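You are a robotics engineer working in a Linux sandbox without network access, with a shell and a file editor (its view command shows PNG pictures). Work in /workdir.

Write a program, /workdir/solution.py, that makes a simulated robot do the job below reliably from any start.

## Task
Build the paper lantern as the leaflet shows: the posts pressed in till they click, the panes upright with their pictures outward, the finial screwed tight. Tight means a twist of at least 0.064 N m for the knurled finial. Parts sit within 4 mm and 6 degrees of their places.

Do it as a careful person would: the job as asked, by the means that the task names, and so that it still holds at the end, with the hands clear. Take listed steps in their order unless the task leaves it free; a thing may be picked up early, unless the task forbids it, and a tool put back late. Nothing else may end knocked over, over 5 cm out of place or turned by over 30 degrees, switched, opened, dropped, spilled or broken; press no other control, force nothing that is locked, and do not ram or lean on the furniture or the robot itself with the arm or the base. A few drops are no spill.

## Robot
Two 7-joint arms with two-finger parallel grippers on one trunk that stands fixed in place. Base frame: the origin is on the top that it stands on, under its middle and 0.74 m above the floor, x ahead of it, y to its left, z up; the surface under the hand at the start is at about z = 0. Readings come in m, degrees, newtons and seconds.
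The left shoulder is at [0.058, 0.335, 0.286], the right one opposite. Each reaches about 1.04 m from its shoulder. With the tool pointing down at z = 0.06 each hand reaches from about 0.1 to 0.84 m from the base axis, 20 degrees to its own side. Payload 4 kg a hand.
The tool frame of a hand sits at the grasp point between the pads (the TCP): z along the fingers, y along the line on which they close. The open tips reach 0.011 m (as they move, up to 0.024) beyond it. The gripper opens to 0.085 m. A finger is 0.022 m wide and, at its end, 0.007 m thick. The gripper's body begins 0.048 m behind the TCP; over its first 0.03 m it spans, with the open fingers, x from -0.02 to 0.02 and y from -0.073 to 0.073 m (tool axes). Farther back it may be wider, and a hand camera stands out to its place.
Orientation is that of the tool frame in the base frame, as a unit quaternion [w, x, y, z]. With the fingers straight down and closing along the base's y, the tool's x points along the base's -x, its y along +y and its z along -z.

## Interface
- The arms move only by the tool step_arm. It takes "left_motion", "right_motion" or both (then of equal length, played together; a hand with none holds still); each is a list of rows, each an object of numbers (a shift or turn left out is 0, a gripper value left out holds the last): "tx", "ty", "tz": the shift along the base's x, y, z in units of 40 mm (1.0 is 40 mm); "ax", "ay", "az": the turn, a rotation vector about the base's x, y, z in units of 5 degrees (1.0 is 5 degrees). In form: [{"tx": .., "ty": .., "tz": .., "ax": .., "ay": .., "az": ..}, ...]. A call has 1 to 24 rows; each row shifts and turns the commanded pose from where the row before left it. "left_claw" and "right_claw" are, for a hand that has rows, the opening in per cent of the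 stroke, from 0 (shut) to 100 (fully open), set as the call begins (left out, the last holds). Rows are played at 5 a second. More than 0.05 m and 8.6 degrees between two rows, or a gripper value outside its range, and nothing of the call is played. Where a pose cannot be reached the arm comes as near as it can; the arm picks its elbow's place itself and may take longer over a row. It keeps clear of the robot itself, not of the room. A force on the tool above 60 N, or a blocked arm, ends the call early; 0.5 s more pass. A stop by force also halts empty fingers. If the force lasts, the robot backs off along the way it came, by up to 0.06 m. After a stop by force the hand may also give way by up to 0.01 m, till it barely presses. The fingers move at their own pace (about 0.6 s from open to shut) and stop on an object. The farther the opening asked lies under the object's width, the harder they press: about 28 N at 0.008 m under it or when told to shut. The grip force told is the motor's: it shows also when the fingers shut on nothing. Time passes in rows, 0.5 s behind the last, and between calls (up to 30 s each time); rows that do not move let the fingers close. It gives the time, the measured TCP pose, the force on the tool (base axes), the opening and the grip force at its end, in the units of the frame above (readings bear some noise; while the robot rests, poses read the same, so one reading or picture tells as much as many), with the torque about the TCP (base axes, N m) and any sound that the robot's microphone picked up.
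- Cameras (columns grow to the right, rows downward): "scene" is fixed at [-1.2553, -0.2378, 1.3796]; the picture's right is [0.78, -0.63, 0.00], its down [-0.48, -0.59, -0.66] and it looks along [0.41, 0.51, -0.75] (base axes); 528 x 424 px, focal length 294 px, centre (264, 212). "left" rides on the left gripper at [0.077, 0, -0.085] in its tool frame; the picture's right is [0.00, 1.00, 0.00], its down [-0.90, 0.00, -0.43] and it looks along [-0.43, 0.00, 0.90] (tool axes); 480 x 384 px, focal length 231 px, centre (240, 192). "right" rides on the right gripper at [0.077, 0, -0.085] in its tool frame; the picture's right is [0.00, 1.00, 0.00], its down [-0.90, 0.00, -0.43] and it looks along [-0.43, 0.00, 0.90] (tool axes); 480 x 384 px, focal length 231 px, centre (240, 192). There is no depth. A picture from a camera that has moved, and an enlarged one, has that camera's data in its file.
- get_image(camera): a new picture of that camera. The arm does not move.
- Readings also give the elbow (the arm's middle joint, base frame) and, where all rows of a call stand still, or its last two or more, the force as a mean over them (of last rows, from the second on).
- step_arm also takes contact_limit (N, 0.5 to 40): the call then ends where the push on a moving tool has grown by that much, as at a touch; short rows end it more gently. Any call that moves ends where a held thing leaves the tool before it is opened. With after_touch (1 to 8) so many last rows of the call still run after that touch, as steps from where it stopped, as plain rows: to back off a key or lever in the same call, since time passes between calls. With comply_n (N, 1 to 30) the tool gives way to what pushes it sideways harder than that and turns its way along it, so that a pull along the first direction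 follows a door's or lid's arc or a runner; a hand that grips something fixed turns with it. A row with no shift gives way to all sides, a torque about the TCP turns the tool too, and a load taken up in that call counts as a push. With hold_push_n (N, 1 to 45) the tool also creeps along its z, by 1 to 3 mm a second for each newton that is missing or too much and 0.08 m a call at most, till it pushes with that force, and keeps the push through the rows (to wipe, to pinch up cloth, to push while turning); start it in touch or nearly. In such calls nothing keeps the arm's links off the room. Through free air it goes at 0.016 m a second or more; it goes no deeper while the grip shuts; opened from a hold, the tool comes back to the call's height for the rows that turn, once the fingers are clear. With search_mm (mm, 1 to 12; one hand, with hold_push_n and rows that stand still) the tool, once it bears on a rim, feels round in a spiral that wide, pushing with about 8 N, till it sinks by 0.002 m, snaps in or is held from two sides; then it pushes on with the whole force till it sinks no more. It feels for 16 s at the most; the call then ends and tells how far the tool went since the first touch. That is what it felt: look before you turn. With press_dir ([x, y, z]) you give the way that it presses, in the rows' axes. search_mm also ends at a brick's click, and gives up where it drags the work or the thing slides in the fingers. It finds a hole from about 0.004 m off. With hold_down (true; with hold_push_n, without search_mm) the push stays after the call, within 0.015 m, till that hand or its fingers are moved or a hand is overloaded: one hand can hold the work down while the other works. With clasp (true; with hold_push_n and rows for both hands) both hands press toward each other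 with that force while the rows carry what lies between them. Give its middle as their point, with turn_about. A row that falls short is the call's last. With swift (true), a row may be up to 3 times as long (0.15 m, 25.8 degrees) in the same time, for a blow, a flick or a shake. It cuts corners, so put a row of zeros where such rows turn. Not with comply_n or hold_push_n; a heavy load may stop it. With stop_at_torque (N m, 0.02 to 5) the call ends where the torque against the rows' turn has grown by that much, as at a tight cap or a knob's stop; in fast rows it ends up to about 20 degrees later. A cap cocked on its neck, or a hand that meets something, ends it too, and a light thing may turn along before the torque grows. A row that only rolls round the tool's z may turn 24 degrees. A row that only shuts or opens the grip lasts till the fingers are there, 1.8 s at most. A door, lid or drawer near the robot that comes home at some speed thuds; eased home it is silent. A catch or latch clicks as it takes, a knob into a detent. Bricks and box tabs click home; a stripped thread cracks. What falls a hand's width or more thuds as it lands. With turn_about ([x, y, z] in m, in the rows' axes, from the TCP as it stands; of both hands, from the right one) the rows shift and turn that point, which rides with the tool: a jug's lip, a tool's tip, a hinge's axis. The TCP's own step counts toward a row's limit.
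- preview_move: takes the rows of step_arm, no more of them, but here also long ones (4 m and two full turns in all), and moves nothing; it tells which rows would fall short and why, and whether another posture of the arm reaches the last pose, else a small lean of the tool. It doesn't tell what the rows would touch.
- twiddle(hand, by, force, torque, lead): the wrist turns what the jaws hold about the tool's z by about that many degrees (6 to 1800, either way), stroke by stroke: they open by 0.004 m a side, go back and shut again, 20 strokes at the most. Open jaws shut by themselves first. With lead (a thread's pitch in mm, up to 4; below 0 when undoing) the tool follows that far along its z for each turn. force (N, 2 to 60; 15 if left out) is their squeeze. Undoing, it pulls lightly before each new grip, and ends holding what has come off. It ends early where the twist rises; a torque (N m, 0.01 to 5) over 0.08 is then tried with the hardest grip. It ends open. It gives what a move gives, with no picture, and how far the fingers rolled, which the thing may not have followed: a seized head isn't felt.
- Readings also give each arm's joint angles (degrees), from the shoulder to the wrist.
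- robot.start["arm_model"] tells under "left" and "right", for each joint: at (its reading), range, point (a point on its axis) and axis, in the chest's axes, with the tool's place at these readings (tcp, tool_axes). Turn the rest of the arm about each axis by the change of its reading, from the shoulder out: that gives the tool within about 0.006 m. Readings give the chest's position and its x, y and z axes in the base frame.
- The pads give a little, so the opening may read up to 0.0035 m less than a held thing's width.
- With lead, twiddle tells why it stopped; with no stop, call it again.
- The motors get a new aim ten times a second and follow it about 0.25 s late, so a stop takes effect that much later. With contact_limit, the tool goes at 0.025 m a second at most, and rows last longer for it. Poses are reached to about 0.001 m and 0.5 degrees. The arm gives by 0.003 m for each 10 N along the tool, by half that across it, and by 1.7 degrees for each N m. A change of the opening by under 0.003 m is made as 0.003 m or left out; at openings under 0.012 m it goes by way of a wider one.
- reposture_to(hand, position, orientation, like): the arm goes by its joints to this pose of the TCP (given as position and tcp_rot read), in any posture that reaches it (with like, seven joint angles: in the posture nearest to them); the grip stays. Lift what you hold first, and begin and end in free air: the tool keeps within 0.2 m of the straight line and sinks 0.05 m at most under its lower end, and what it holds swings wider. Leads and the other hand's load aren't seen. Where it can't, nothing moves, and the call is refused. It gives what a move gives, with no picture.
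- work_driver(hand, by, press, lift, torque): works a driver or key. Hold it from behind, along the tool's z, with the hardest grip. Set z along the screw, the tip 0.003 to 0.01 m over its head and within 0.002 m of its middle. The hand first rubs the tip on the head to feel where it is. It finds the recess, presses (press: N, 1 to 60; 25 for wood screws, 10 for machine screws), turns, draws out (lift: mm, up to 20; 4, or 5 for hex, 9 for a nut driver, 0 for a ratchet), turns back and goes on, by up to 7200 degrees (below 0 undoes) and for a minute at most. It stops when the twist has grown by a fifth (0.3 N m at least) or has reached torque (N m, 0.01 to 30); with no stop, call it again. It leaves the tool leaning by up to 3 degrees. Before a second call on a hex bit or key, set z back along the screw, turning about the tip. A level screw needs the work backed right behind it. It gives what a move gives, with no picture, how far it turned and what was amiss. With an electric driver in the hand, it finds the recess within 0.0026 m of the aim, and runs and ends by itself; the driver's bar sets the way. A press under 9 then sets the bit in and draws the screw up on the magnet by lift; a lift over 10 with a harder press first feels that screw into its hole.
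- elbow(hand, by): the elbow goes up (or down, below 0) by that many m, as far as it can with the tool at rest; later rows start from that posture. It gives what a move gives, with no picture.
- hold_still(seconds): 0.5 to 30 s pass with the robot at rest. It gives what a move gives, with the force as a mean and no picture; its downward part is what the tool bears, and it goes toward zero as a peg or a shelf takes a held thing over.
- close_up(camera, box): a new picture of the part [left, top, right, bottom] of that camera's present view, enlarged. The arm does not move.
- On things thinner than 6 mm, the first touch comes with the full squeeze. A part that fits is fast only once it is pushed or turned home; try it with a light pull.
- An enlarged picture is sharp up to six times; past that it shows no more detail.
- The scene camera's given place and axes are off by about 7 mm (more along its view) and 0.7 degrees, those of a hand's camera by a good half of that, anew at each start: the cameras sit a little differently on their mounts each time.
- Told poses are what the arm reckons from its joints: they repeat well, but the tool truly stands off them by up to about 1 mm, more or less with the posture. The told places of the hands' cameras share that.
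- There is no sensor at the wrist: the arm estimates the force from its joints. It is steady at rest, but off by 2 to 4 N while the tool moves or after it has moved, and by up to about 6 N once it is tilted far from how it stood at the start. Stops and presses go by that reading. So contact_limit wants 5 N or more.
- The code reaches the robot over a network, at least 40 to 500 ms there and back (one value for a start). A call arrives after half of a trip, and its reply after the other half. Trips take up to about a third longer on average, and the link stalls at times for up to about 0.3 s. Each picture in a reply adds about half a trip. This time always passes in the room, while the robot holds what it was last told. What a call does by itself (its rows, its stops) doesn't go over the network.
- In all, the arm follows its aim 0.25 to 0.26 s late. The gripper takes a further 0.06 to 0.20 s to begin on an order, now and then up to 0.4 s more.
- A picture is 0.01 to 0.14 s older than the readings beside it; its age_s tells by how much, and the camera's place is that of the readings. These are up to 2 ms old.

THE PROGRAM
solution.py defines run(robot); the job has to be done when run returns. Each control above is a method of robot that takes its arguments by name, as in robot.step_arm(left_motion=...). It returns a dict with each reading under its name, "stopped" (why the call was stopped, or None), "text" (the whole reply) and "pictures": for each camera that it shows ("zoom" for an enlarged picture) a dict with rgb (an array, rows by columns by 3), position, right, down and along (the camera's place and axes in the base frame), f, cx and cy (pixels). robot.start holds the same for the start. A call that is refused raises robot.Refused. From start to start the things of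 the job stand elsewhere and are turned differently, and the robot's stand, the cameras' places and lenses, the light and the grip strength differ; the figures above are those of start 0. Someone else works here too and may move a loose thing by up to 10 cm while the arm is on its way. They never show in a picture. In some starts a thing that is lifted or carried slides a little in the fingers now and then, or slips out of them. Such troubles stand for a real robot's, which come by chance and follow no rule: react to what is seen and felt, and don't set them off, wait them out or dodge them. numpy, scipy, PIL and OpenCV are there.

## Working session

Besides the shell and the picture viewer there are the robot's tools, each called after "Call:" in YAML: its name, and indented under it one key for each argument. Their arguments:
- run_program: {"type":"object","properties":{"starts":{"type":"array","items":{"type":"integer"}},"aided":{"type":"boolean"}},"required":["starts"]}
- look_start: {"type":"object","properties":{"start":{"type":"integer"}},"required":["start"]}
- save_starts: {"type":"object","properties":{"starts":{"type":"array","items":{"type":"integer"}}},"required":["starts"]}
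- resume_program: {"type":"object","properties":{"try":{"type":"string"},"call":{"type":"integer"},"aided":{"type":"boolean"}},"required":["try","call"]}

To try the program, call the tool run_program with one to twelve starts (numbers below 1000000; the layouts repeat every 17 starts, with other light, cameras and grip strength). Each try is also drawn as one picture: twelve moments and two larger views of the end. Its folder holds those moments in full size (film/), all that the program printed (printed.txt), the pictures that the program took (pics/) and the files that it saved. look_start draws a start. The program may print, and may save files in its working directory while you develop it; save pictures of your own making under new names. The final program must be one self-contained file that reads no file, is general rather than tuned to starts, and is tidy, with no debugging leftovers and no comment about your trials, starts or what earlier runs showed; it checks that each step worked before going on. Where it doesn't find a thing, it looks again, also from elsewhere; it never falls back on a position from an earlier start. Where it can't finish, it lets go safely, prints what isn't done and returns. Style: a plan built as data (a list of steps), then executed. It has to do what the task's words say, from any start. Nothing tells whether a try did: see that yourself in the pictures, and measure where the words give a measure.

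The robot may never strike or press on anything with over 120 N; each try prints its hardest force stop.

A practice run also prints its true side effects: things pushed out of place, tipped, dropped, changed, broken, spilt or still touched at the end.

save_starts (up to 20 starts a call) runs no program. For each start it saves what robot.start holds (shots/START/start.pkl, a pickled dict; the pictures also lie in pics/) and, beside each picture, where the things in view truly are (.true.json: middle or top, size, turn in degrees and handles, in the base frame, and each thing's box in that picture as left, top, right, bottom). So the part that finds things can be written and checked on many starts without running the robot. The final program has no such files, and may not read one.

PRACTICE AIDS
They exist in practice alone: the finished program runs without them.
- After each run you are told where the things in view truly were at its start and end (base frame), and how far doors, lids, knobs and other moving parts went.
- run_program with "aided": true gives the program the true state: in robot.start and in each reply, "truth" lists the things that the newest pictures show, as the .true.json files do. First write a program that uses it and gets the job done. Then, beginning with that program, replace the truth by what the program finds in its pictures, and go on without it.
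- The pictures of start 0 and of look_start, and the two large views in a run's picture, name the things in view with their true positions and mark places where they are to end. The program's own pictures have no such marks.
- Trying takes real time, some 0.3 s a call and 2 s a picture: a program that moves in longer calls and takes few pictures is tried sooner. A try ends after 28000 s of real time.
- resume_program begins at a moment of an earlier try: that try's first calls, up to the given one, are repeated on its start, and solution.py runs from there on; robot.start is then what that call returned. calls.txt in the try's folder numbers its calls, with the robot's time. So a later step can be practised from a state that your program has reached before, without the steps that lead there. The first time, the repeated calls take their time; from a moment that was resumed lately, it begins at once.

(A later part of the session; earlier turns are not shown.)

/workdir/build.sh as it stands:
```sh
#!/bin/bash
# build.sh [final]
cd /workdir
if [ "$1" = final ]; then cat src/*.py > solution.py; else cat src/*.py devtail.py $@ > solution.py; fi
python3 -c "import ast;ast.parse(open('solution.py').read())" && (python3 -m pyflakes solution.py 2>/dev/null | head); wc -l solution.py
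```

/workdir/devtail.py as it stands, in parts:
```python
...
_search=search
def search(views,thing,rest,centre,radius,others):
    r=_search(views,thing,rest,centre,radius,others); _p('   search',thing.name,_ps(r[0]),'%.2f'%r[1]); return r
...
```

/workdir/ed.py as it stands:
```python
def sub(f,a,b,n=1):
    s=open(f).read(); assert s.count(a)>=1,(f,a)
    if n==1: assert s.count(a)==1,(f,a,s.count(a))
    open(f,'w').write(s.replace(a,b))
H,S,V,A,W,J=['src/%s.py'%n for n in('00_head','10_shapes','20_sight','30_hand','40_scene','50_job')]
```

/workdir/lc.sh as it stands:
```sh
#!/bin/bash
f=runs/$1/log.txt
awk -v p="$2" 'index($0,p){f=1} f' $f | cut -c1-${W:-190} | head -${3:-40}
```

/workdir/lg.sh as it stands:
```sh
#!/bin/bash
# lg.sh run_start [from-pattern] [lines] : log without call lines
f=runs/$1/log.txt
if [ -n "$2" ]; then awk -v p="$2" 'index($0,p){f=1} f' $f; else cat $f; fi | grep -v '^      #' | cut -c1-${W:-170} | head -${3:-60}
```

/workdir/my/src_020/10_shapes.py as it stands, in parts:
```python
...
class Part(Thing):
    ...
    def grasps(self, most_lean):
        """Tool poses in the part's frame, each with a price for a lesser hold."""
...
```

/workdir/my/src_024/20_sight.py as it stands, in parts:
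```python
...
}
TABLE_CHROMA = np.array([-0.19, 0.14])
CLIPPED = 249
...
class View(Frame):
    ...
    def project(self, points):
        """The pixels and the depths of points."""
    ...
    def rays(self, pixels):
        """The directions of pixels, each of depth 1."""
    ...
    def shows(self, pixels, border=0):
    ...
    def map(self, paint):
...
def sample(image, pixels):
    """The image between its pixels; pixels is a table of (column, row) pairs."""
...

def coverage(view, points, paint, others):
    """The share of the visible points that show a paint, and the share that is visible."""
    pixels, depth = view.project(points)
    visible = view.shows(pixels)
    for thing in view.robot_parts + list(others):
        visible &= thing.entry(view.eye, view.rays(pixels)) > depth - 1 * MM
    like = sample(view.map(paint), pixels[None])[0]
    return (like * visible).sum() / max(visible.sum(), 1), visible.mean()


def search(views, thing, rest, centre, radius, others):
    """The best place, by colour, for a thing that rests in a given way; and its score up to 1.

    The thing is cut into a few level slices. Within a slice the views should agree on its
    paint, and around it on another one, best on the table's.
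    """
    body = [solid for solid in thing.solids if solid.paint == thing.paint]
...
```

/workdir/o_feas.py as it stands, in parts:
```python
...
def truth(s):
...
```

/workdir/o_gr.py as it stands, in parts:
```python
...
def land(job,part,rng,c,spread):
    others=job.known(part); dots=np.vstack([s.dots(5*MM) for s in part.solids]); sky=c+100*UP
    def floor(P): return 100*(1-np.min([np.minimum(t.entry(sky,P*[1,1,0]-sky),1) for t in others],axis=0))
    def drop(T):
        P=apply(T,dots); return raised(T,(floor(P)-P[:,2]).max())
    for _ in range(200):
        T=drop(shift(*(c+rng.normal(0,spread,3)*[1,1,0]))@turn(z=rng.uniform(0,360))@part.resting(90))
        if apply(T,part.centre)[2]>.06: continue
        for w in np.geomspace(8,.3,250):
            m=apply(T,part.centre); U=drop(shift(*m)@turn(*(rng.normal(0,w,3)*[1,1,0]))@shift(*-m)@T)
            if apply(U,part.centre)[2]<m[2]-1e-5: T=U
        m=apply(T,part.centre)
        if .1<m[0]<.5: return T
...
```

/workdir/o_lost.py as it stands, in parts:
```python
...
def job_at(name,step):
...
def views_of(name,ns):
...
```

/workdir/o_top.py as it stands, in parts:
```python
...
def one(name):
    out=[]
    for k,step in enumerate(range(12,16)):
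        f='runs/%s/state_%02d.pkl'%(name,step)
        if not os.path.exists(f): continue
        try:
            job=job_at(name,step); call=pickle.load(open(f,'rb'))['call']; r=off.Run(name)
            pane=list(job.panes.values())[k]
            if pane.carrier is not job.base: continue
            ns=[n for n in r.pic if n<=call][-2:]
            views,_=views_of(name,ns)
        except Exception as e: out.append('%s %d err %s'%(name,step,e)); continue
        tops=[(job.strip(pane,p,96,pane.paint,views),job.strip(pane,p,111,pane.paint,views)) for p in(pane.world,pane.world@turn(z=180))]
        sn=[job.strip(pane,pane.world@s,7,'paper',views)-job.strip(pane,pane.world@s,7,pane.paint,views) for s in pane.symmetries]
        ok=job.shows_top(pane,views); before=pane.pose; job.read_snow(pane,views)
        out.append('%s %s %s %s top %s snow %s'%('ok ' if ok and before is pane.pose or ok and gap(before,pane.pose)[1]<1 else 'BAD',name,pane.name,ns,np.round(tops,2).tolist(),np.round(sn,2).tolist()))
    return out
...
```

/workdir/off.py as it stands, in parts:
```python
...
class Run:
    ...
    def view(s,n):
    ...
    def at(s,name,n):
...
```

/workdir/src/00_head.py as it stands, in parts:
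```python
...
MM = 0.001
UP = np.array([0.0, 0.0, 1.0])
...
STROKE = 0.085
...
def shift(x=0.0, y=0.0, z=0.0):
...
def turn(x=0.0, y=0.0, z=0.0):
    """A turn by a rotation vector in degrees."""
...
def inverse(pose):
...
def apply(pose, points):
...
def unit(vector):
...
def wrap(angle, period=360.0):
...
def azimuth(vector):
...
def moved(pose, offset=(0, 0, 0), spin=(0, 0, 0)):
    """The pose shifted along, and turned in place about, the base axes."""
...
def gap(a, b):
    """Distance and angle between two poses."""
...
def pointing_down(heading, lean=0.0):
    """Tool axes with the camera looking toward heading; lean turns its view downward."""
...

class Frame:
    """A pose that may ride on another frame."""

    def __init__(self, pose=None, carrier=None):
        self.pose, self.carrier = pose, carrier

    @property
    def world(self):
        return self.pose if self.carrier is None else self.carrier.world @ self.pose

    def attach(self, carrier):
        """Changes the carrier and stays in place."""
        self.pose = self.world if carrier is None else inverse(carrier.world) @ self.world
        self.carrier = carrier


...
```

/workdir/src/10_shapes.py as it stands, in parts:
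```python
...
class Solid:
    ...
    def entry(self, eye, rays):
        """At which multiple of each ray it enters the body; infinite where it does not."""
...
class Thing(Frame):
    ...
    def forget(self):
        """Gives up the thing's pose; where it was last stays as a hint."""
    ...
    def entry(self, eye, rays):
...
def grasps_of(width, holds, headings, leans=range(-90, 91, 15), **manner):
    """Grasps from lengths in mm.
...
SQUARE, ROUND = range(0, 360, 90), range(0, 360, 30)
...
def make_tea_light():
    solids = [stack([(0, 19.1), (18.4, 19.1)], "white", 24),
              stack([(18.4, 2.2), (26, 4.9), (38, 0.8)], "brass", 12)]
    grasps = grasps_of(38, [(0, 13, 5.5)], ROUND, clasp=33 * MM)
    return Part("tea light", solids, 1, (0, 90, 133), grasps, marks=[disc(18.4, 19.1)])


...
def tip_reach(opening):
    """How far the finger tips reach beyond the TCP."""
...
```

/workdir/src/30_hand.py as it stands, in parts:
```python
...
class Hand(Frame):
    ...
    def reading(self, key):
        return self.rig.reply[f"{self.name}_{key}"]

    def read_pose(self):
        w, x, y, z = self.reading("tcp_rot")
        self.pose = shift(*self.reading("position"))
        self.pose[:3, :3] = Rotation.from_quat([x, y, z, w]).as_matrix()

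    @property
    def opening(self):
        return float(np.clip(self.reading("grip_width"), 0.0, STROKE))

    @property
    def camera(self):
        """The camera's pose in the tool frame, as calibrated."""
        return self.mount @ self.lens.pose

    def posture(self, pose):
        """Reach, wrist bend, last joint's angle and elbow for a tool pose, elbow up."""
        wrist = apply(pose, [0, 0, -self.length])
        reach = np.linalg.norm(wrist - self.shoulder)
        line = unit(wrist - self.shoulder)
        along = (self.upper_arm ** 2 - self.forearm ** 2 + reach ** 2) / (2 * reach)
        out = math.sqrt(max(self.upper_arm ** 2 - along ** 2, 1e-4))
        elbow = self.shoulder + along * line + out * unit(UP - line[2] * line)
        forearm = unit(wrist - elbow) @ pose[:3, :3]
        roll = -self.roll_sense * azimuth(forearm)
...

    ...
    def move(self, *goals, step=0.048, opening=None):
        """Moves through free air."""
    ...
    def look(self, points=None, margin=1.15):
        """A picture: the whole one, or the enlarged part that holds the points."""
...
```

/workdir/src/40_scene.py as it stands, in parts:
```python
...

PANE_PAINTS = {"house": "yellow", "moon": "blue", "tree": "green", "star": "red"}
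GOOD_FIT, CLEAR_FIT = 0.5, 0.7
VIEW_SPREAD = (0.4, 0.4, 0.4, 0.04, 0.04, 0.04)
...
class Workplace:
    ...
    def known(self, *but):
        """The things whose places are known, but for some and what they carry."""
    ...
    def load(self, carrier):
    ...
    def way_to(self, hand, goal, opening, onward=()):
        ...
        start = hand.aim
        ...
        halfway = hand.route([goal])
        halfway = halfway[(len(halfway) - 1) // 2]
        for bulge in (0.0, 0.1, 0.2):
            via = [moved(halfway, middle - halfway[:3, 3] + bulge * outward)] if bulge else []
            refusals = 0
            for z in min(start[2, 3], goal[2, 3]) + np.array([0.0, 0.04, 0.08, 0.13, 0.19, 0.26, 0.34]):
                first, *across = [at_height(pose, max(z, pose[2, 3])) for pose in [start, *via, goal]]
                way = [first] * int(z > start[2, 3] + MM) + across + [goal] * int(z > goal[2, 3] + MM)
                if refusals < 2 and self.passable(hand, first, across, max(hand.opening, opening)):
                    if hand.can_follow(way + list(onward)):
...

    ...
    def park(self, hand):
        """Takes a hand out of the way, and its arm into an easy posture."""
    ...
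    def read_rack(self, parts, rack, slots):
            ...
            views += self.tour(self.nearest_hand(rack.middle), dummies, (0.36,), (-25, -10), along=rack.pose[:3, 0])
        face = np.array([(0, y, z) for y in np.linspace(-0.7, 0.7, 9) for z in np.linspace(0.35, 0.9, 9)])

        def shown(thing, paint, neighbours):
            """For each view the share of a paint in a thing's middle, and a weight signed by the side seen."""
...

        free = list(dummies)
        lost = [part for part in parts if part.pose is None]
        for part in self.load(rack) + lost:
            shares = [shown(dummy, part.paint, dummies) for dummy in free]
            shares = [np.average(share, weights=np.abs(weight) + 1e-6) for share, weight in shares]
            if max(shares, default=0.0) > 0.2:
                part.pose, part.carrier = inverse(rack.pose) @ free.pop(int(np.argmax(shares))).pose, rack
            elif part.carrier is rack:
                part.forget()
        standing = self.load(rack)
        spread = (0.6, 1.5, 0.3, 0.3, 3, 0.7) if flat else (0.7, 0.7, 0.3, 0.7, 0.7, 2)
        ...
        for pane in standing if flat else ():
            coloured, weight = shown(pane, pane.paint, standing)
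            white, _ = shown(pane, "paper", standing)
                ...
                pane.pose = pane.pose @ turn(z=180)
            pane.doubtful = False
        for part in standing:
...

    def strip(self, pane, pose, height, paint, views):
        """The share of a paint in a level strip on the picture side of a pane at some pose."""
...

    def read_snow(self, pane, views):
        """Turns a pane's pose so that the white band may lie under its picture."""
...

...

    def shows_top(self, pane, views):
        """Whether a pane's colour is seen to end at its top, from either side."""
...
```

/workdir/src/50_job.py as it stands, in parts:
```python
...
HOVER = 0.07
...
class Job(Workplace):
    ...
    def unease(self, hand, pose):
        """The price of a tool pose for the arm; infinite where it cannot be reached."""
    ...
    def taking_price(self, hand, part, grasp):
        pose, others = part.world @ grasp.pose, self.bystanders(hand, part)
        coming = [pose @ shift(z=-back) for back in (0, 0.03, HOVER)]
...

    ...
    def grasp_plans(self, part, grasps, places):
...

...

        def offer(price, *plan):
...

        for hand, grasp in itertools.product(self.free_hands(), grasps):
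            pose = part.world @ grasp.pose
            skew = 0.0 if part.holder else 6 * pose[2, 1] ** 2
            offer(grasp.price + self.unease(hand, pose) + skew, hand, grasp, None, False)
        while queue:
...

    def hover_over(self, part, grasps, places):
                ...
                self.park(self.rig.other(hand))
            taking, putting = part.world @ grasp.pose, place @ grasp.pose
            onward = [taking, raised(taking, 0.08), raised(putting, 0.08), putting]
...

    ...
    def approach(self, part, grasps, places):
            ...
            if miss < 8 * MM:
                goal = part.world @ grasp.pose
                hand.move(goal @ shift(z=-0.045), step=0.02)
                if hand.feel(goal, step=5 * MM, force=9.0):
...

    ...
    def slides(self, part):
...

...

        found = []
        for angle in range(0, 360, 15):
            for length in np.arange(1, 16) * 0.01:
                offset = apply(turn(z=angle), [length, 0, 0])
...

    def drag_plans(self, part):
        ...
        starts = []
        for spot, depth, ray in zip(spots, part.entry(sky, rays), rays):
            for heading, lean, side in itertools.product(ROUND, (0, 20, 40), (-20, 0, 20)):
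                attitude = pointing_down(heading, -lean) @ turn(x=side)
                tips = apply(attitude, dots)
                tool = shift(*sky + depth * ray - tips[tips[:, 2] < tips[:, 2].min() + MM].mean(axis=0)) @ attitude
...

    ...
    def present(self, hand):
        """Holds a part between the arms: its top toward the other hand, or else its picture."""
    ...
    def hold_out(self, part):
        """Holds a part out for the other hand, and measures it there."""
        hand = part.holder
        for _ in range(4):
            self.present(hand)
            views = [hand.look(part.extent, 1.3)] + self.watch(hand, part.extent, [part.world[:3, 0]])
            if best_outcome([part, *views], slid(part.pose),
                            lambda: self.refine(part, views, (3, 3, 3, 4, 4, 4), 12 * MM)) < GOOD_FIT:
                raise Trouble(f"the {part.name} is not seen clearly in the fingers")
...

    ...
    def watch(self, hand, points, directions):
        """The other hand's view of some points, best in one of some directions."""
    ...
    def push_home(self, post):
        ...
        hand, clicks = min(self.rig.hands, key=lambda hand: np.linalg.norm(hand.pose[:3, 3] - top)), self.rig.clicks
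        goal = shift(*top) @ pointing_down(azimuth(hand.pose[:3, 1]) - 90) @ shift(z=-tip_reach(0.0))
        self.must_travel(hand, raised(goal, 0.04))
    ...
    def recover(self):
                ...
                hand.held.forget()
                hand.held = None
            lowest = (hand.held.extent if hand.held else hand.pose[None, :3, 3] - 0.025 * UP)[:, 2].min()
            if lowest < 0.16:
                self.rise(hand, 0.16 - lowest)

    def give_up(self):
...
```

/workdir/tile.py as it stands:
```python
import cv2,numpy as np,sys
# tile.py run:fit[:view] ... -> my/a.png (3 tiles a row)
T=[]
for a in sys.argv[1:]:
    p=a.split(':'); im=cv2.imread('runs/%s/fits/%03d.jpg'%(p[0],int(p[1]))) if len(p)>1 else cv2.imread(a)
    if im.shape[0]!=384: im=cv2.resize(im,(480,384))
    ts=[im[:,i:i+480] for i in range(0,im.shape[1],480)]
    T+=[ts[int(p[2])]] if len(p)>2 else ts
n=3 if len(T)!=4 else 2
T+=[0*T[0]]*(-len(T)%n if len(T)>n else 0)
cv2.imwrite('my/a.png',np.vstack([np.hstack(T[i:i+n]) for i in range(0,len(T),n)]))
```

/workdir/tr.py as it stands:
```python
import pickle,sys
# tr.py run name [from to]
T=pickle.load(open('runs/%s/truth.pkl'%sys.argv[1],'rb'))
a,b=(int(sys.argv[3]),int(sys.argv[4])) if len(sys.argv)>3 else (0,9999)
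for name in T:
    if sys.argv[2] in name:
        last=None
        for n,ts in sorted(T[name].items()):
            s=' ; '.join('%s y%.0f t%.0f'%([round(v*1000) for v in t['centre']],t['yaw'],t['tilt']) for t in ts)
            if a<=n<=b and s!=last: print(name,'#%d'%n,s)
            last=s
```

View /workdir/my/a.png

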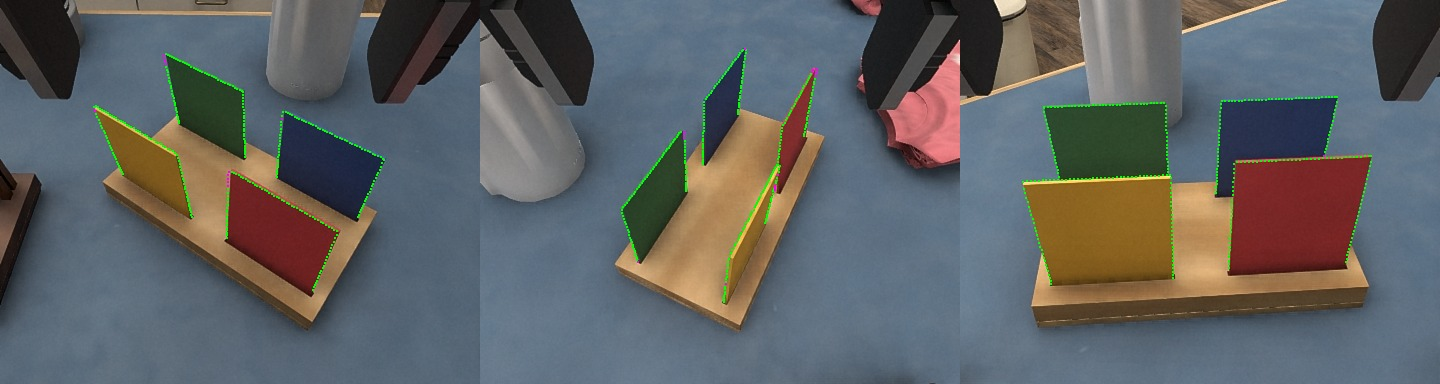

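```bash
cd /workdir && cat > o_fig.py <<'EOF'
from o_lost import *
from multiprocessing import Pool
face=np.array([(0, y, z) for y in np.linspace(-0.7, 0.7, 9) for z in np.linspace(0.35, 0.9, 9)])
def one(name):
    out=[]
    try:
        job=job_at(name,11); r=off.Run(name)
        c0,c1=[pickle.load(open('runs/%s/state_%02d.pkl'%(name,s),'rb'))['call'] for s in(10,11)]
        views,_=views_of(name,[n for n in r.pic if c0<n<=c1][-3:])
    except Exception as e: return []
    P=job.load(job.pane_rack)
    for pane in P:
        T=r.at(pane.name,c1)
        if not T: continue
        right=abs(wrap(azimuth(pane.world[:3,0])-90-T[0].get('yaw',T[0].get('turn',0))))<90
        for v in views:
            pts=apply(pane.world,face*pane.corners.max(0)); px,d=v.project(pts); vis=v.shows(px)
            for t in v.robot_parts+[p for p in P if p is not pane]: vis&=t.entry(v.eye,v.rays(px))>d-MM
            fr=unit(v.eye-pane.middle)@pane.world[:3,0]*(1 if right else -1)
            if vis.mean()<.3 or abs(fr)<.25: continue
            rgb=sample(v.rgb,px[None])[0][vis]; m=rgb.min(1); low=np.percentile(m,20)
            col=sample(v.map(pane.paint),px[None])[0][vis].mean(); wh=sample(v.map('paper'),px[None])[0][vis].mean()
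            out.append((name,pane.name,right,fr,vis.mean(),1-col+wh,(m>1.6*low+15).mean(),col,low,rgb[m<=np.percentile(m,40)].mean(0).round().tolist(),v.table_tint.round(2).tolist()))
    return out
names=sorted(os.path.basename(os.path.dirname(f)) for f in glob.glob('runs/*/state_11.pkl'))
with Pool(2) as p: R=sum(p.map(one,names),[])
print(len(R),'wrong',{(r[0],r[1]) for r in R if not r[2]})
for side,sel in(('back',lambda r:r[3]>0),('picture',lambda r:r[3]<0)):
    Q=[r for r in R if sel(r)]; print(side,len(Q))
    for k,nm in((5,'old'),(6,'new')):
        a=np.sort([r[k] for r in Q]); print('  ',nm,(a[-12:] if side=='back' else a[:12]).round(2))
for r in sorted([r for r in R if r[3]>0],key=lambda r:r[7])[:8]: print(r[0],r[1],'%.2f %.2f'%r[3:5],'col %.2f'%r[7],r[9],r[10])
EOF
python3 o_fig.py 2>&1 | cut -c1-200
```

```text
225 wrong {('025_start184', 'moon pane'), ('017_start136', 'star pane')}
back 212
   old [0.12 0.12 0.12 0.12 0.12 0.13 0.14 0.14 0.15 0.18 0.19 0.23]
   new [0.   0.   0.   0.   0.   0.   0.   0.   0.   0.   0.1  0.12]
picture 13
   old [0.31 0.33 0.35 0.54 0.55 0.57 0.63 0.65 0.67 0.7  0.72 0.77]
   new [0.23 0.23 0.28 0.3  0.3  0.36 0.37 0.38 0.4  0.4  0.4  0.44]
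025_start184 moon pane 0.73 0.80 col 0.77 [39.0, 46.0, 74.0] [-0.15, 0.11, 4.82]
024_start165 moon pane 0.73 0.78 col 0.81 [32.0, 36.0, 64.0] [-0.21, 0.19, 4.85]
020_start149 moon pane 0.74 0.78 col 0.82 [33.0, 45.0, 75.0] [-0.23, 0.17, 4.9]
020_start153 moon pane 0.75 0.67 col 0.85 [26.0, 36.0, 63.0] [-0.19, 0.15, 4.71]
023_start161 moon pane 0.67 0.90 col 0.86 [30.0, 38.0, 63.0] [-0.17, 0.13, 4.78]
024_start163 tree pane 0.74 0.90 col 0.86 [54.0, 67.0, 31.0] [-0.17, 0.11, 4.87]
019_start147 tree pane 0.75 0.89 col 0.87 [59.0, 79.0, 41.0] [-0.21, 0.17, 4.98]
020_start157 tree pane 0.75 0.89 col 0.88 [53.0, 71.0, 31.0] [-0.17, 0.05, 4.95]
```

```bash
cd /workdir && W=700 ./lc.sh 025_start184 'fit125' 900 | grep -v '   grasp' | awk '/preview/{p++; if(p<2)print; next} {if(p>1)print "   ...",p,"previews"; p=0; print}' | sed "s/{'hand.*\]} P/P/; s/; the commanded pose is now the measured one//" | cut -c1-240 | head -44
```

```text
   fit125 t1415 star pane 0.69 (420.8 -26.7 253.6|y92.3 t45.6) | star [2.4,0.8,-0.2,1.5,-0.4,0] cpu0.1
      #902 preview: left : row 1, 2, 3, 4, 5 (row 1: joint 6 at its end; short by 0.017 m and 12.0 degrees; another posture of the
   ... 95 previews
   TROUBLE t1415 no hand can take the star pane where it is
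  > regroove star pane t1415
      #998 preview: left : row 1, 2, 3, 4, 5 (row 1: joint 6 at its end; short by 0.017 m and 12.0 degrees; another posture of the
   ... 90 previews
      #1089 t1501.5 step l n8 {'left_claw': 28.7} P[367.9, 85.3, 363.0] F[-1.4, -1.3, -1.4] w24.1/0 J70,-23,34,133,-10,15,143 
   fit126 t1502 star pane 0.90 (420.3 -36.1 242.4|y89.5 t45.3) | star [-0.6,-0.3,1.2,-0.7,0.4,-0.2] cpu0.0
      #1091 t1510.6 step l n24  P[365.7, 73.8, 356.0] F[-25.9, 2.9, -0.4] w24.1/0 J87,42,50,69,15,107,-3 
      #1092 t1511.6 step l n22  P[365.6, 74.0, 355.6] F[-26.3, 2.5, 0.3] w24.1/0 J87,42,50,69,15,106,-3 
   TROUBLE t1512 the left hand did not arrive: out of reach
  > present right t1512
      #1093 preview: left : row 1, 2, 3, 4 (row 1: joint 6 at its end; short by 0.019 m and 2.0 degrees; another posture of the arm
   ... 6 previews
      #1100 t1515.5 step l n2  P[365.5, 74.4, 358.9] F[-25.7, 2.8, -2.5] w24.1/0 J87,42,49,69,16,107,-2 
      #1101 t1517.7 repo l n0 P[395.6, 113.0, 349.6] F[1.4, 0.8, -2.0] w24.1/0 J81,38,43,74,20,101,-4 stops so far: 1, the hardest at 78 N | stopped (right hand): the force on the tool passed its limit at 78 N (the readings are from after t
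      #1102 preview: right : row 1, 2, 3, 4, 5, 6 (row 1: the arm would meet the other arm; short by 0.151 m and 0.0 degrees; no cl
   ... 6 previews
      #1109 t1522.4 step r n3  P[438.3, 15.1, 339.4] F[-4.6, 8.9, -51.6] w78.7/17 J-24,53,-94,89,28,60,31 stops so far: 1, the hardest at 78 N
   TROUBLE t1522 the right hand did not arrive: out of reach
  > present right t1522
      #1110 preview: left : row 1, 2, 3, 4, 5 (row 1: joint 6 at its end; short by 0.006 m and 0.0 degrees; another posture of the 
   ... 6 previews
      #1117 t1526.4 step l n2  P[399.2, 103.8, 371.6] F[5.1, -10.3, 46.6] w24.1/0 J80,33,44,72,16,101,-6 stops so far: 1, the hardest at 78 N
   TROUBLE t1526 reposture_to was refused: it found no way there; nothing moved
  > present right t1526
      #1119 preview: left : row 1, 2, 3, 4, 5 (row 1: joint 6 at its end; short by 0.006 m and 0.0 degrees; another posture of the 
   ... 6 previews
      #1126 t1530.7 step l n2  P[399.2, 103.8, 371.6] F[5.1, -10.2, 46.7] w24.1/0 J80,33,44,72,16,101,-6 stops so far: 1, the hardest at 78 N
   TROUBLE t1531 reposture_to was refused: it found no way there; nothing moved
STEP letting go t1531 call 1127
  > put_away right t1531
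      #1128 preview: right : row 1, 2, 3, 4, 5, 6, 7, 8 (row 1: the arm would meet the other arm; short by 0.159 m and 0.0 degrees;
   ... 12 previews
      #1141 t1537.7 step r n2  P[438.7, 13.3, 347.0] F[1.3, 0.3, -1.7] w71.7/0 J-23,52,-93,86,27,63,32 heard: thud | stops so far: 2, the hardest at 78 N | stopped in row 2 (right hand): the force on the tool passed its limit at 60 N (the r
   TROUBLE t1538 the star pane has left the fingers
      #1142 t1539.2 step r n24 {'contact_limit': 6.0} P[437.8, 13.5, 340.2] F[2.3, -0.2, -5.3] w75.6/0 J-23,53,-93,87,28,62,32 stops so far: 2, the hardest at 78 N | stopped in row 3 (right hand): the force on the tool changed by as much as
   TROUBLE t1539 the star pane has left the fingers
      #1143 preview: left : row 1, 2, 3, 4 (row 1: joint 6 at its end; short by 0.015 m and 0.0 degrees; another posture of the arm
   ... 6 previews
      #1150 t1543.1 step l n2  P[399.7, 102.3, 373.3] F[0.3, 0.5, -1.6] w24.1/0 J80,33,44,71,16,102,-5 stops so far: 2, the hardest at 78 N
   TROUBLE t1543 reposture_to was refused: it found no way there; nothing moved
      #1152 preview: left : row 1, 2, 3, 4 (row 1: joint 6 at its end; short by 0.015 m and 0.0 degrees; another posture of the arm
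```

```bash
cd /workdir && cat > my/e3.py <<'EOF'
exec(open('ed.py').read())
# 1: one reading of a pane's picture
sub(V,'''def coverage(view, points, paint, others):
    """The share of the visible points that show a paint, and the share that is visible."""
    pixels, depth = view.project(points)
    visible = view.shows(pixels)
    for thing in view.robot_parts + list(others):
        visible &= thing.entry(view.eye, view.rays(pixels)) > depth - 1 * MM
    like = sample(view.map(paint), pixels[None])[0]
    return (like * visible).sum() / max(visible.sum(), 1), visible.mean()
''','''def coverage(view, points, paint, others):
    """The share of the visible points that show a paint, and the share that is visible.

    Without a paint, those points count that stand out as much paler than the rest.
    """
    pixels, depth = view.project(points)
    visible = view.shows(pixels)
    for thing in view.robot_parts + list(others):
        visible &= thing.entry(view.eye, view.rays(pixels)) > depth - 1 * MM
    if not visible.any():
        return 0.0, 0.0
    if paint:
        return sample(view.map(paint), pixels[None, visible]).mean(), visible.mean()
    paleness = sample(view.rgb, pixels[None, visible]).min(axis=-1)
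    return np.mean(paleness > 1.6 * np.percentile(paleness, 20) + 15), visible.mean()
''')
s=open(W).read(); i=s.index('        face = np.array([(0, y, z)'); j=s.index('        standing = self.load(rack)')
s=s[:i]+'''        free = list(dummies)
        lost = [part for part in parts if part.pose is None]
        for part in self.load(rack) + lost:
            shares = [face_shares(dummy, part.paint, views, dummies) for dummy in free]
            shares = [np.average(share, weights=np.abs(weight) + 1e-6) for share, weight in shares]
            if max(shares, default=0.0) > 0.2:
                part.pose, part.carrier = inverse(rack.pose) @ free.pop(int(np.argmax(shares))).pose, rack
            elif part.carrier is rack:
                part.forget()
'''+s[j:]
i=s.index('            coloured, weight = shown('); j=s.index('            pane.doubtful = False')
s=s[:i]+'            self.read_picture(pane, views)\n'+s[j:]
i=s.index('    def read_snow'); j=s.index('    def shows_top')
s=s[:i]+'''    def read_picture(self, pane, views):
        """Turns a pane's pose so that its picture, and the snow under that, are where they are seen."""
        def snow(pose):
            return self.strip(pane, pose, 7, "paper", views) - self.strip(pane, pose, 7, pane.paint, views)

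        figure, weight = face_shares(pane, None, views, self.known())
        plain_back = (1 - np.minimum(figure / 0.14, 2)) @ weight / (np.abs(weight).sum() + 0.05)
        snows = np.array([snow(pane.world @ symmetry) for symmetry in pane.symmetries])
        scores = [snows[index] + plain_back * symmetry[0, 0] + 0.25 * (index == 0) + 0.1 * symmetry[2, 2]
                  for index, symmetry in enumerate(pane.symmetries)]
        pane.pose = pane.pose @ pane.symmetries[np.argmax(scores)]
        pane.doubtful = pane.doubtful and snows[np.argmax(scores)] < 0.3

'''+s[j:]
s=s.replace('read_snow','read_picture')
open(W,'w').write(s)
sub(J,'read_snow','read_picture',0)
sub('devtail.py','read_snow','read_picture',0)
sub(V,'''def search(views''','''def face_shares(thing, paint, views, others):
    """For each view the coverage of a thing's upper middle, and a weight signed by the side seen."""
    grid = itertools.product([0], np.linspace(-0.7, 0.7, 9), np.linspace(0.35, 0.9, 9))
    points = apply(thing.world, np.array(list(grid)) * thing.corners.max(0))
    others = [other for other in others if other is not thing]
    shares, visible = np.transpose([coverage(view, points, paint, others) for view in views])
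    frontal = np.array([unit(view.eye - thing.middle) @ thing.world[:3, 0] for view in views])
    return shares, visible * (frontal ** 3 if thing.paint in PANE_PAINTS.values() else 1.0)


def search(views''')
sub(W,'''PANE_PAINTS = {"house": "yellow", "moon": "blue", "tree": "green", "star": "red"}
''','')
sub(V,'''TABLE_CHROMA =''','''PANE_PAINTS = {"house": "yellow", "moon": "blue", "tree": "green", "star": "red"}
TABLE_CHROMA =''')
# 2, 3: hand-overs
sub(J,'''        hand = part.holder
        for _ in range(4):
            self.present(hand)
            views = [hand.look(part.extent, 1.3)] + self.watch(hand, part.extent, [part.world[:3, 0]])
''','''        hand = part.holder
        for _ in range(4):
            self.present(hand)
            views = [hand.look(part.extent, 1.3)] + self.watch(hand, part.extent, [(0, hand.side)])
            self.park(self.rig.other(hand))
''')
sub(J,'''                hand.held = None
            lowest''','''                hand.held = None
            other = self.rig.other(hand)
            if other.held and gap(hand.pose, other.pose)[0] < 0.2:
                hand.move(hand.aim @ shift(z=-HOVER), step=0.015)
            lowest''')
# 4: detours with the tool pointing down
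sub(W,'''        halfway = halfway[(len(halfway) - 1) // 2]
        for bulge in (0.0, 0.1, 0.2):
            via = [moved(halfway, middle - halfway[:3, 3] + bulge * outward)] if bulge else []
            refusals = 0
''','''        halfway = halfway[(len(halfway) - 1) // 2]
        near, far = (moved(halfway, middle - halfway[:3, 3] + bulge * outward) for bulge in (0.1, 0.2))
        detours = [[], [near], [far]]
        if max(start[2, 2], goal[2, 2]) > -0.95:
            detours[2:2] = [[plumb(pose) for pose in poses] for poses in ([start, goal], [start, near, goal])]
        for via in detours:
            refusals = 0
''')
sub(H,'''class Frame:''','''def plumb(pose):
    """A tool pose turned in place to point straight down."""
    return shift(*pose[:3, 3]) @ pointing_down(azimuth(pose[:3, 1]) - 90)


class Frame:''')
sub(J,'goal = shift(*top) @ pointing_down(azimuth(hand.pose[:3, 1]) - 90) @ shift(z=-tip_reach(0.0))','goal = moved(plumb(hand.pose), top + tip_reach(0.0) * UP - hand.pose[:3, 3])')
# 5: level closing line on round parts
sub(S,'''    @property
    def open_width(self):
        return min(self.width + 0.022, STROKE)
''','''    @property
    def open_width(self):
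        return min(self.width + 0.022, STROKE)

    def on(self, part):
        """The tool's pose for taking a part. A round part turns to the pads, so they may close level."""
        pose = part.world @ self.pose
        if part.period > 1 or part.holder:
            return pose
        skew = wrap(math.degrees(math.atan2(pose[2, 1], pose[2, 2])), 180)
        pivot = shift(z=tip_reach(self.width) - 5 * MM)
        return pose @ pivot @ turn(x=-np.clip(skew, -15, 15)) @ inverse(pivot)
''')
sub(S,'grasps_of(38, [(0, 13, 5.5)], ROUND, clasp','grasps_of(38, [(0, 13, 5.5)], range(0, 360, 15), clasp')
sub(J,'pose, others = part.world @ grasp.pose, self','pose, others = grasp.on(part), self')
sub(J,'''            pose = part.world @ grasp.pose
            skew = 0.0 if part.holder else 6 * pose[2, 1] ** 2
            offer(grasp.price + self.unease(hand, pose) + skew,''','''            skew = 0.0 if part.holder else 6 * (part.world @ grasp.pose)[2, 1] ** 2
            offer(grasp.price + self.unease(hand, grasp.on(part)) + skew,''')
sub(J,'taking, putting = part.world @ grasp.pose, place','taking, putting = grasp.on(part), place')
sub(J,'goal = part.world @ grasp.pose\n','goal = grasp.on(part)\n')
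# 7
sub(J,'''        for spot, depth, ray in zip(spots, part.entry(sky, rays), rays):
''','''        for spot, depth, ray in zip(spots, part.entry(sky, rays), rays):
            if depth == math.inf:
                continue
''')
EOF
python3 my/e3.py; python3 - <<'EOF'
exec(open('/workdir/o_lost.py').read().split("if __name__")[0])
p=make_tea_light(); p.pose=shift(.3,0,.03)@turn(x=9,y=4)
for g in p.grasps[6::13*5]:
    T=g.on(p); print(np.round(T[:3,1],2),np.round(T[:3,2],2),np.round((p.world@g.pose)[:3,1],2))
p.pose=shift(.3,0,.03)@turn(y=90)@turn(z=7)
print([(np.round(g.on(p)[:3,1],2).tolist(),np.round(g.on(p)[:3,3],3).tolist()) for g in p.grasps if g.on(p)[2,2]<-.995])
EOF
sed -i 's/job.read_snow/job.read_picture/' o_top.py; python3 o_top.py | cut -c1-150; SHOW=8 python3 o_gr.py finial 80
```

```text
[-0.01  1.   -0.  ] [-0.07 -0.   -1.  ] [0.01 0.99 0.16]
[-0.96  0.27  0.  ] [ 0.04  0.13 -0.99] [-0.96  0.25  0.11]
[-0.49 -0.87  0.  ] [-0.12  0.07 -0.99] [-0.5  -0.86 -0.1 ]
[ 0.7  -0.71  0.  ] [ 0.04  0.04 -1.  ] [ 0.7  -0.69 -0.16]
[0.87 0.5  0.  ] [-0.09  0.15 -0.99] [0.87 0.5  0.02]
[([0.0, 1.0, 0.0], [0.313, 0.0, 0.047]), ([-0.0, -1.0, 0.0], [0.313, -0.0, 0.047]), ([0.0, -1.0, 0.0], [0.313, 0.0, 0.047]), ([-0.0, 1.0, 0.0], [0.313, -0.0, 0.047])]
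97 84
BAD 014_start2 house pane [277, 278] top [[0.0, 0.0], [0.0, 0.0]] snow [0.0, 0.0, 0.0, 0.0]
BAD 014_start2 tree pane [340, 341] top [[0.0, 0.0], [0.0, 0.0]] snow [0.0, 0.0, 0.0, 0.0]
BAD 014_start2 star pane [370, 371] top [[0.0, 0.0], [0.0, 0.0]] snow [0.96, 0.0, 0.0, 0.0]
BAD 017_start136 star pane [409, 410] top [[0.0, 0.0], [0.67, 0.0]] snow [0.0, -0.01, -1.0, 0.0]
BAD 017_start151 star pane [453, 454] top [[0.0, 0.0], [0.93, 0.0]] snow [0.0, 0.0, -0.66, 0.0]
BAD 019_start137 star pane [536, 540] top [[0.0, 0.0], [0.0, 0.0]] snow [0.0, 0.0, 0.0, 0.0]
BAD 024_start156 star pane [539, 540] top [[0.0, 0.0], [0.0, 0.0]] snow [0.0, 0.0, 0.0, 0.0]
BAD 024_start162 tree pane [497, 498] top [[0.0, 0.0], [0.0, 0.0]] snow [0.0, 0.0, 0.0, 0.0]
BAD 024_start162 star pane [927, 930] top [[0.0, 0.0], [0.0, 0.0]] snow [0.0, 0.0, 0.0, 0.0]
BAD 024_start165 house pane [611, 612] top [[0.0, 0.0], [0.0, 0.0]] snow [0.0, 0.0, 0.0, 0.0]
BAD 025_start174 house pane [536, 542] top [[0.0, 0.0], [0.0, 0.0]] snow [0.0, 0.0, 0.0, 0.0]
BAD 025_start174 tree pane [601, 604] top [[0.0, 0.0], [1.0, 0.89]] snow [0.0, -0.28, -1.0, 0.0]
BAD 025_start174 star pane [622, 625] top [[0.0, 0.0], [0.0, 0.0]] snow [0.0, 0.0, 0.0, 0.0]
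finial feasible 14 of 80 cpu max 2.3
   0 c[318. 182.  36.] tilt119 rel-base[35. 41.] 
   1 c[140. 411.  10.] tilt119 rel-base[-160.  311.] 
   2 c[115. 328.  10.] tilt119 rel-base[-185.  328.] 
   3 c[308. 219.  32.] tilt119 rel-base[  8. 219.] 
   5 c[316. 129.  10.] tilt120 rel-base[ 16. 129.] 
   6 c[240. 121.  29.] tilt63 rel-base[-10.  71.] 
   8 c[277. 189.  10.] tilt119 rel-base[-23.  89.] 
   9 c[242. 218.  10.] tilt119 rel-base[-58. 318.] 
```

```bash
cd /workdir && sed -i "s/^    others=job.known(part); dots=/    COM=np.array([0,0,.0095]) if part.name=='finial' else part.centre\n    others=job.known(part); dots=/; s/if apply(U,part.centre)\[2\]<m\[2\]-1e-5/if apply(U,COM)[2]<apply(T,COM)[2]-1e-5/" o_gr.py && cat > my/ex2.py <<'EOF'
exec(open('my/ex1.py').read())
EOF
SHOW=30 python3 o_gr.py finial 80 my/ex1.py | cut -c1-150; python3 tile.py 017_start151:$(W=200 ./lg.sh 017_start151 'STEP sliding in the star' 140 | grep -E 'fit[0-9]+ .*star pane.*base' | head -1 | cut -c7-9); python3 tr.py 017_start151 star | tail -1
```

```text
finial feasible 35 of 80 cpu max 5.0
   0 c[434. 213.  12.] tilt90 rel-base[151.  72.] drag left tilt20 [116.  31.] OK 1.6
   1 c[140. 521.  12.] tilt90 rel-base[-160.  421.] drag left tilt44 [  0. 110.] OK 0.7
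   2 c[115. 328.  12.] tilt90 rel-base[-185.  328.] NO DRAG 0.6 slides 107
   3 c[308. 219.  34.] tilt90 rel-base[  8. 219.] NO DRAG 2.0 slides 145
   6 c[370. 196.  12.] tilt90 rel-base[120. 146.] drag right tilt0 [130.  75.] OK 2.7
   8 c[277. 189.  12.] tilt90 rel-base[-23.  89.] NO DRAG 1.4 slides 84
   9 c[291. 268.  12.] tilt90 rel-base[ -9. 368.] drag right tilt0 [49. 49.] OK 1.3
   10 c[444.  16.  12.] tilt90 rel-base[144.  16.] drag right tilt20 [126.  34.] OK 2.2
   13 c[256. 536.  12.] tilt90 rel-base[  6. 436.] drag left tilt28 [45. 78.] OK 1.2
   15 c[116.  32.  12.] tilt90 rel-base[-184.  232.] NO DRAG 0.7 slides 1
   18 c[127. 186.  12.] tilt90 rel-base[-173.   86.] drag right tilt20 [-95. -55.] OK 1.7
   19 c[439. 118.  12.] tilt90 rel-base[139. 118.] drag left tilt20 [113. -65.] OK 1.8
   20 c[272. 116.  12.] tilt90 rel-base[-28. 116.] drag right tilt20 [-50.  87.] OK 1.6
   23 c[373. 196.  12.] tilt90 rel-base[123. 146.] drag right tilt0 [130.  75.] OK 1.6
   24 c[ 287. -154.   12.] tilt90 rel-base[ -13. -154.] drag left tilt0 [  -0. -130.] OK 2.5
   25 c[166. 439.  12.] tilt90 rel-base[-134.  339.] drag left tilt44 [23. 87.] OK 1.2
   28 c[157. 133.  12.] tilt90 rel-base[-143.  133.] drag right tilt20 [-60. 104.] OK 2.1
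   29 c[273. 321.  34.] tilt90 rel-base[-27. 221.] NO DRAG 1.7 slides 111
   31 c[178. 425.  12.] tilt90 rel-base[-122.  425.] drag right tilt0 [-10.  39.] drag left tilt44 [  0. 100.] OK 2.9
   34 c[512. 445.  12.] tilt90 rel-base[229. 304.] drag left tilt20 [130.  75.] OK 1.4
   35 c[381. 253.  12.] tilt90 rel-base[ 81. 153.] drag left tilt20 [30. 52.] OK 1.2
   37 c[440. 126.  12.] tilt90 rel-base[140. 126.] drag right tilt0 [ 87. -23.] OK 1.3
   40 c[399.  72.  12.] tilt90 rel-base[149.  22.] drag right tilt0 [97. 26.] OK 1.7
   41 c[ 158. -133.   12.] tilt90 rel-base[-142. -133.] drag left tilt20 [-55. -95.] OK 1.5
   46 c[436. 317.  12.] tilt90 rel-base[136. 217.] drag left tilt44 [99. 99.] OK 2.8
   49 c[ 125. -134.   12.] tilt90 rel-base[-175.   66.] drag left tilt20 [-18. -68.] OK 2.3
   50 c[160.  24.  12.] tilt90 rel-base[-140.   74.] drag right tilt0 [-42. -42.] OK 1.3
   52 c[379. 283.  12.] tilt90 rel-base[ 79. 183.] drag left tilt20 [113.  65.] OK 1.3
   53 c[ 178. -136.   12.] tilt90 rel-base[-122. -136.] drag left tilt20 [-57. -57.] OK 1.5
   56 c[362.  26.  38.] tilt83 rel-base[62. 26.] NO DRAG 2.6 slides 196
star pane #451 [256, -201, 78] y90 t0
```

View /workdir/my/a.png

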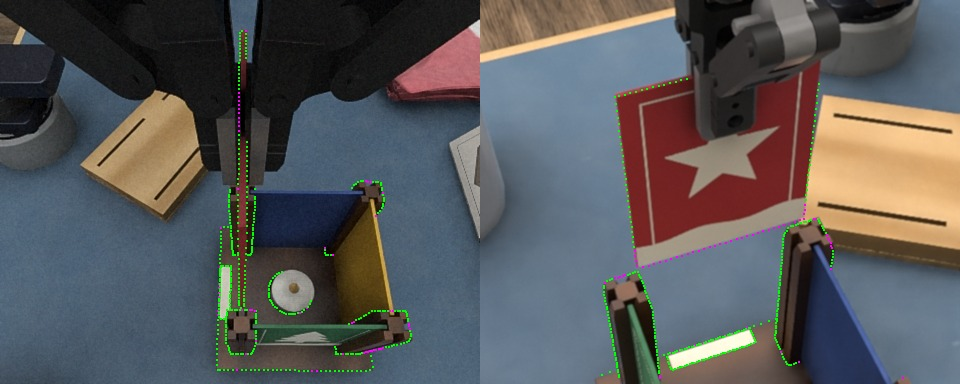

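```bash
cd /workdir && cat > my/e4.py <<'EOF'
exec(open('ed.py').read())
sub(J,'''        found = []
        for angle in range(0, 360, 15):
''','''        found, angles = [], range(0, 360, 15)
        if part.period == 1:
            # A round part would roll away unless it is slid along its axis.
            angles = [] if part.upright else azimuth(part.world[:3, 2]) + np.array([-10, 10, 170, 190])
        for angle in angles:
''')
EOF
python3 my/e4.py; SHOW=0 python3 o_gr.py finial 8 my/ex1.py; ./build.sh && python3 -c "import solution"; cat > chk.py <<'EOF'
# chk.py RUN : judge the tries of a run from their logged truth
import sys,glob,pickle,numpy as np,re,os
def wrap(a,p=360): return (a+p/2)%p-p/2
for d in sorted(glob.glob('runs/%s_start*'%sys.argv[1])):
    L=open(d+'/log.txt').read(); T=pickle.load(open(d+'/truth.pkl','rb'))
    last=lambda n:T[n][max(T[n])] if n in T else None
    b=last('lantern base'); out=[]
    if b:
        b=b[0]; c=np.array(b['centre']); yaw=b['yaw']
        R=np.array([[np.cos(np.radians(yaw+90)),-np.sin(np.radians(yaw+90)),0],[np.sin(np.radians(yaw+90)),np.cos(np.radians(yaw+90)),0],[0,0,1]])
        for n,p,y in(('star pane',(-.045,0,.078),0),('tree pane',(0,-.045,.078),90),('house pane',(.045,0,.078),180),('moon pane',(0,.045,.078),-90),('battery tea light',(0,0,.039),None),('lantern roof',(0,0,.153),None),('knurled finial',(0,0,.188),None)):
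            t=last(n)[0]; e=np.linalg.norm(np.array(t['centre'])-c*[1,1,0]-R@p)
            if e>.003 or t.get('tilt',0)>4 or (y is not None and abs(wrap(t['yaw']-yaw-y))>4): out.append('%s e%.0f y%s t%s'%(n,e*1000,t['yaw'],t.get('tilt')))
    tr=[l.split(None,2)[2][:60] for l in L.split('\n') if 'TROUBLE' in l and 'no hand can take' not in l]
    print(os.path.basename(d),'L%d'%(int(d.split('start')[1])%17),re.findall(r'END (\S+)',L),'OK' if not out else out,tr[:6])
EOF
python3 chk.py 025 | cut -c1-250
```

```text
finial feasible 3 of 8 cpu max 7.0
2606 solution.py
025_start174 L4 ['t1186'] OK ['the tea light has left the fingers', 'the house pane has left the fingers', 'the roof has left the fingers', 'the finial has left the fingers']
025_start178 L8 ['t3578'] ['star pane e311 y-108.0 t3', 'tree pane e257 y-108.0 t3', 'house pane e184 y-108.0 t3', 'moon pane e273 y-108.0 t3', 'battery tea light e6 y0.0 t91', 'lantern roof e277 y-88.0 t0', 'knurled finial e276 y-103.0 t0'] ['the te
025_start179 L9 ['t2634'] ['lantern roof e236 y172.0 t143', 'knurled finial e550 y59.0 t0'] ['the tea light has left the fingers', 'the moon pane has left the fingers', 'the roof has left the fingers', 'no hand can bring the roof to its place', 'no h
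025_start180 L10 ['t1159'] OK ['the tea light has left the fingers', 'the tree pane has left the fingers', 'the roof has left the fingers', 'the finial has left the fingers']
025_start184 L14 ['t1580'] ['star pane e283 y-11.0 t90', 'lantern roof e254 y-89.0 t0', 'knurled finial e479 y90.0 t0'] ['the tea light has left the fingers', 'the tea light does not sit in its place', 'the moon pane does not sit in its place', 'the 
025_start186 L16 ['t2309'] ['star pane e312 y-87.0 t3', 'tree pane e259 y-87.0 t3', 'house pane e209 y-87.0 t3', 'moon pane e286 y-87.0 t3', 'battery tea light e1002 y-90.0 t0', 'lantern roof e235 y-109.0 t0', 'knurled finial e259 y-63.0 t0'] ['the p
```

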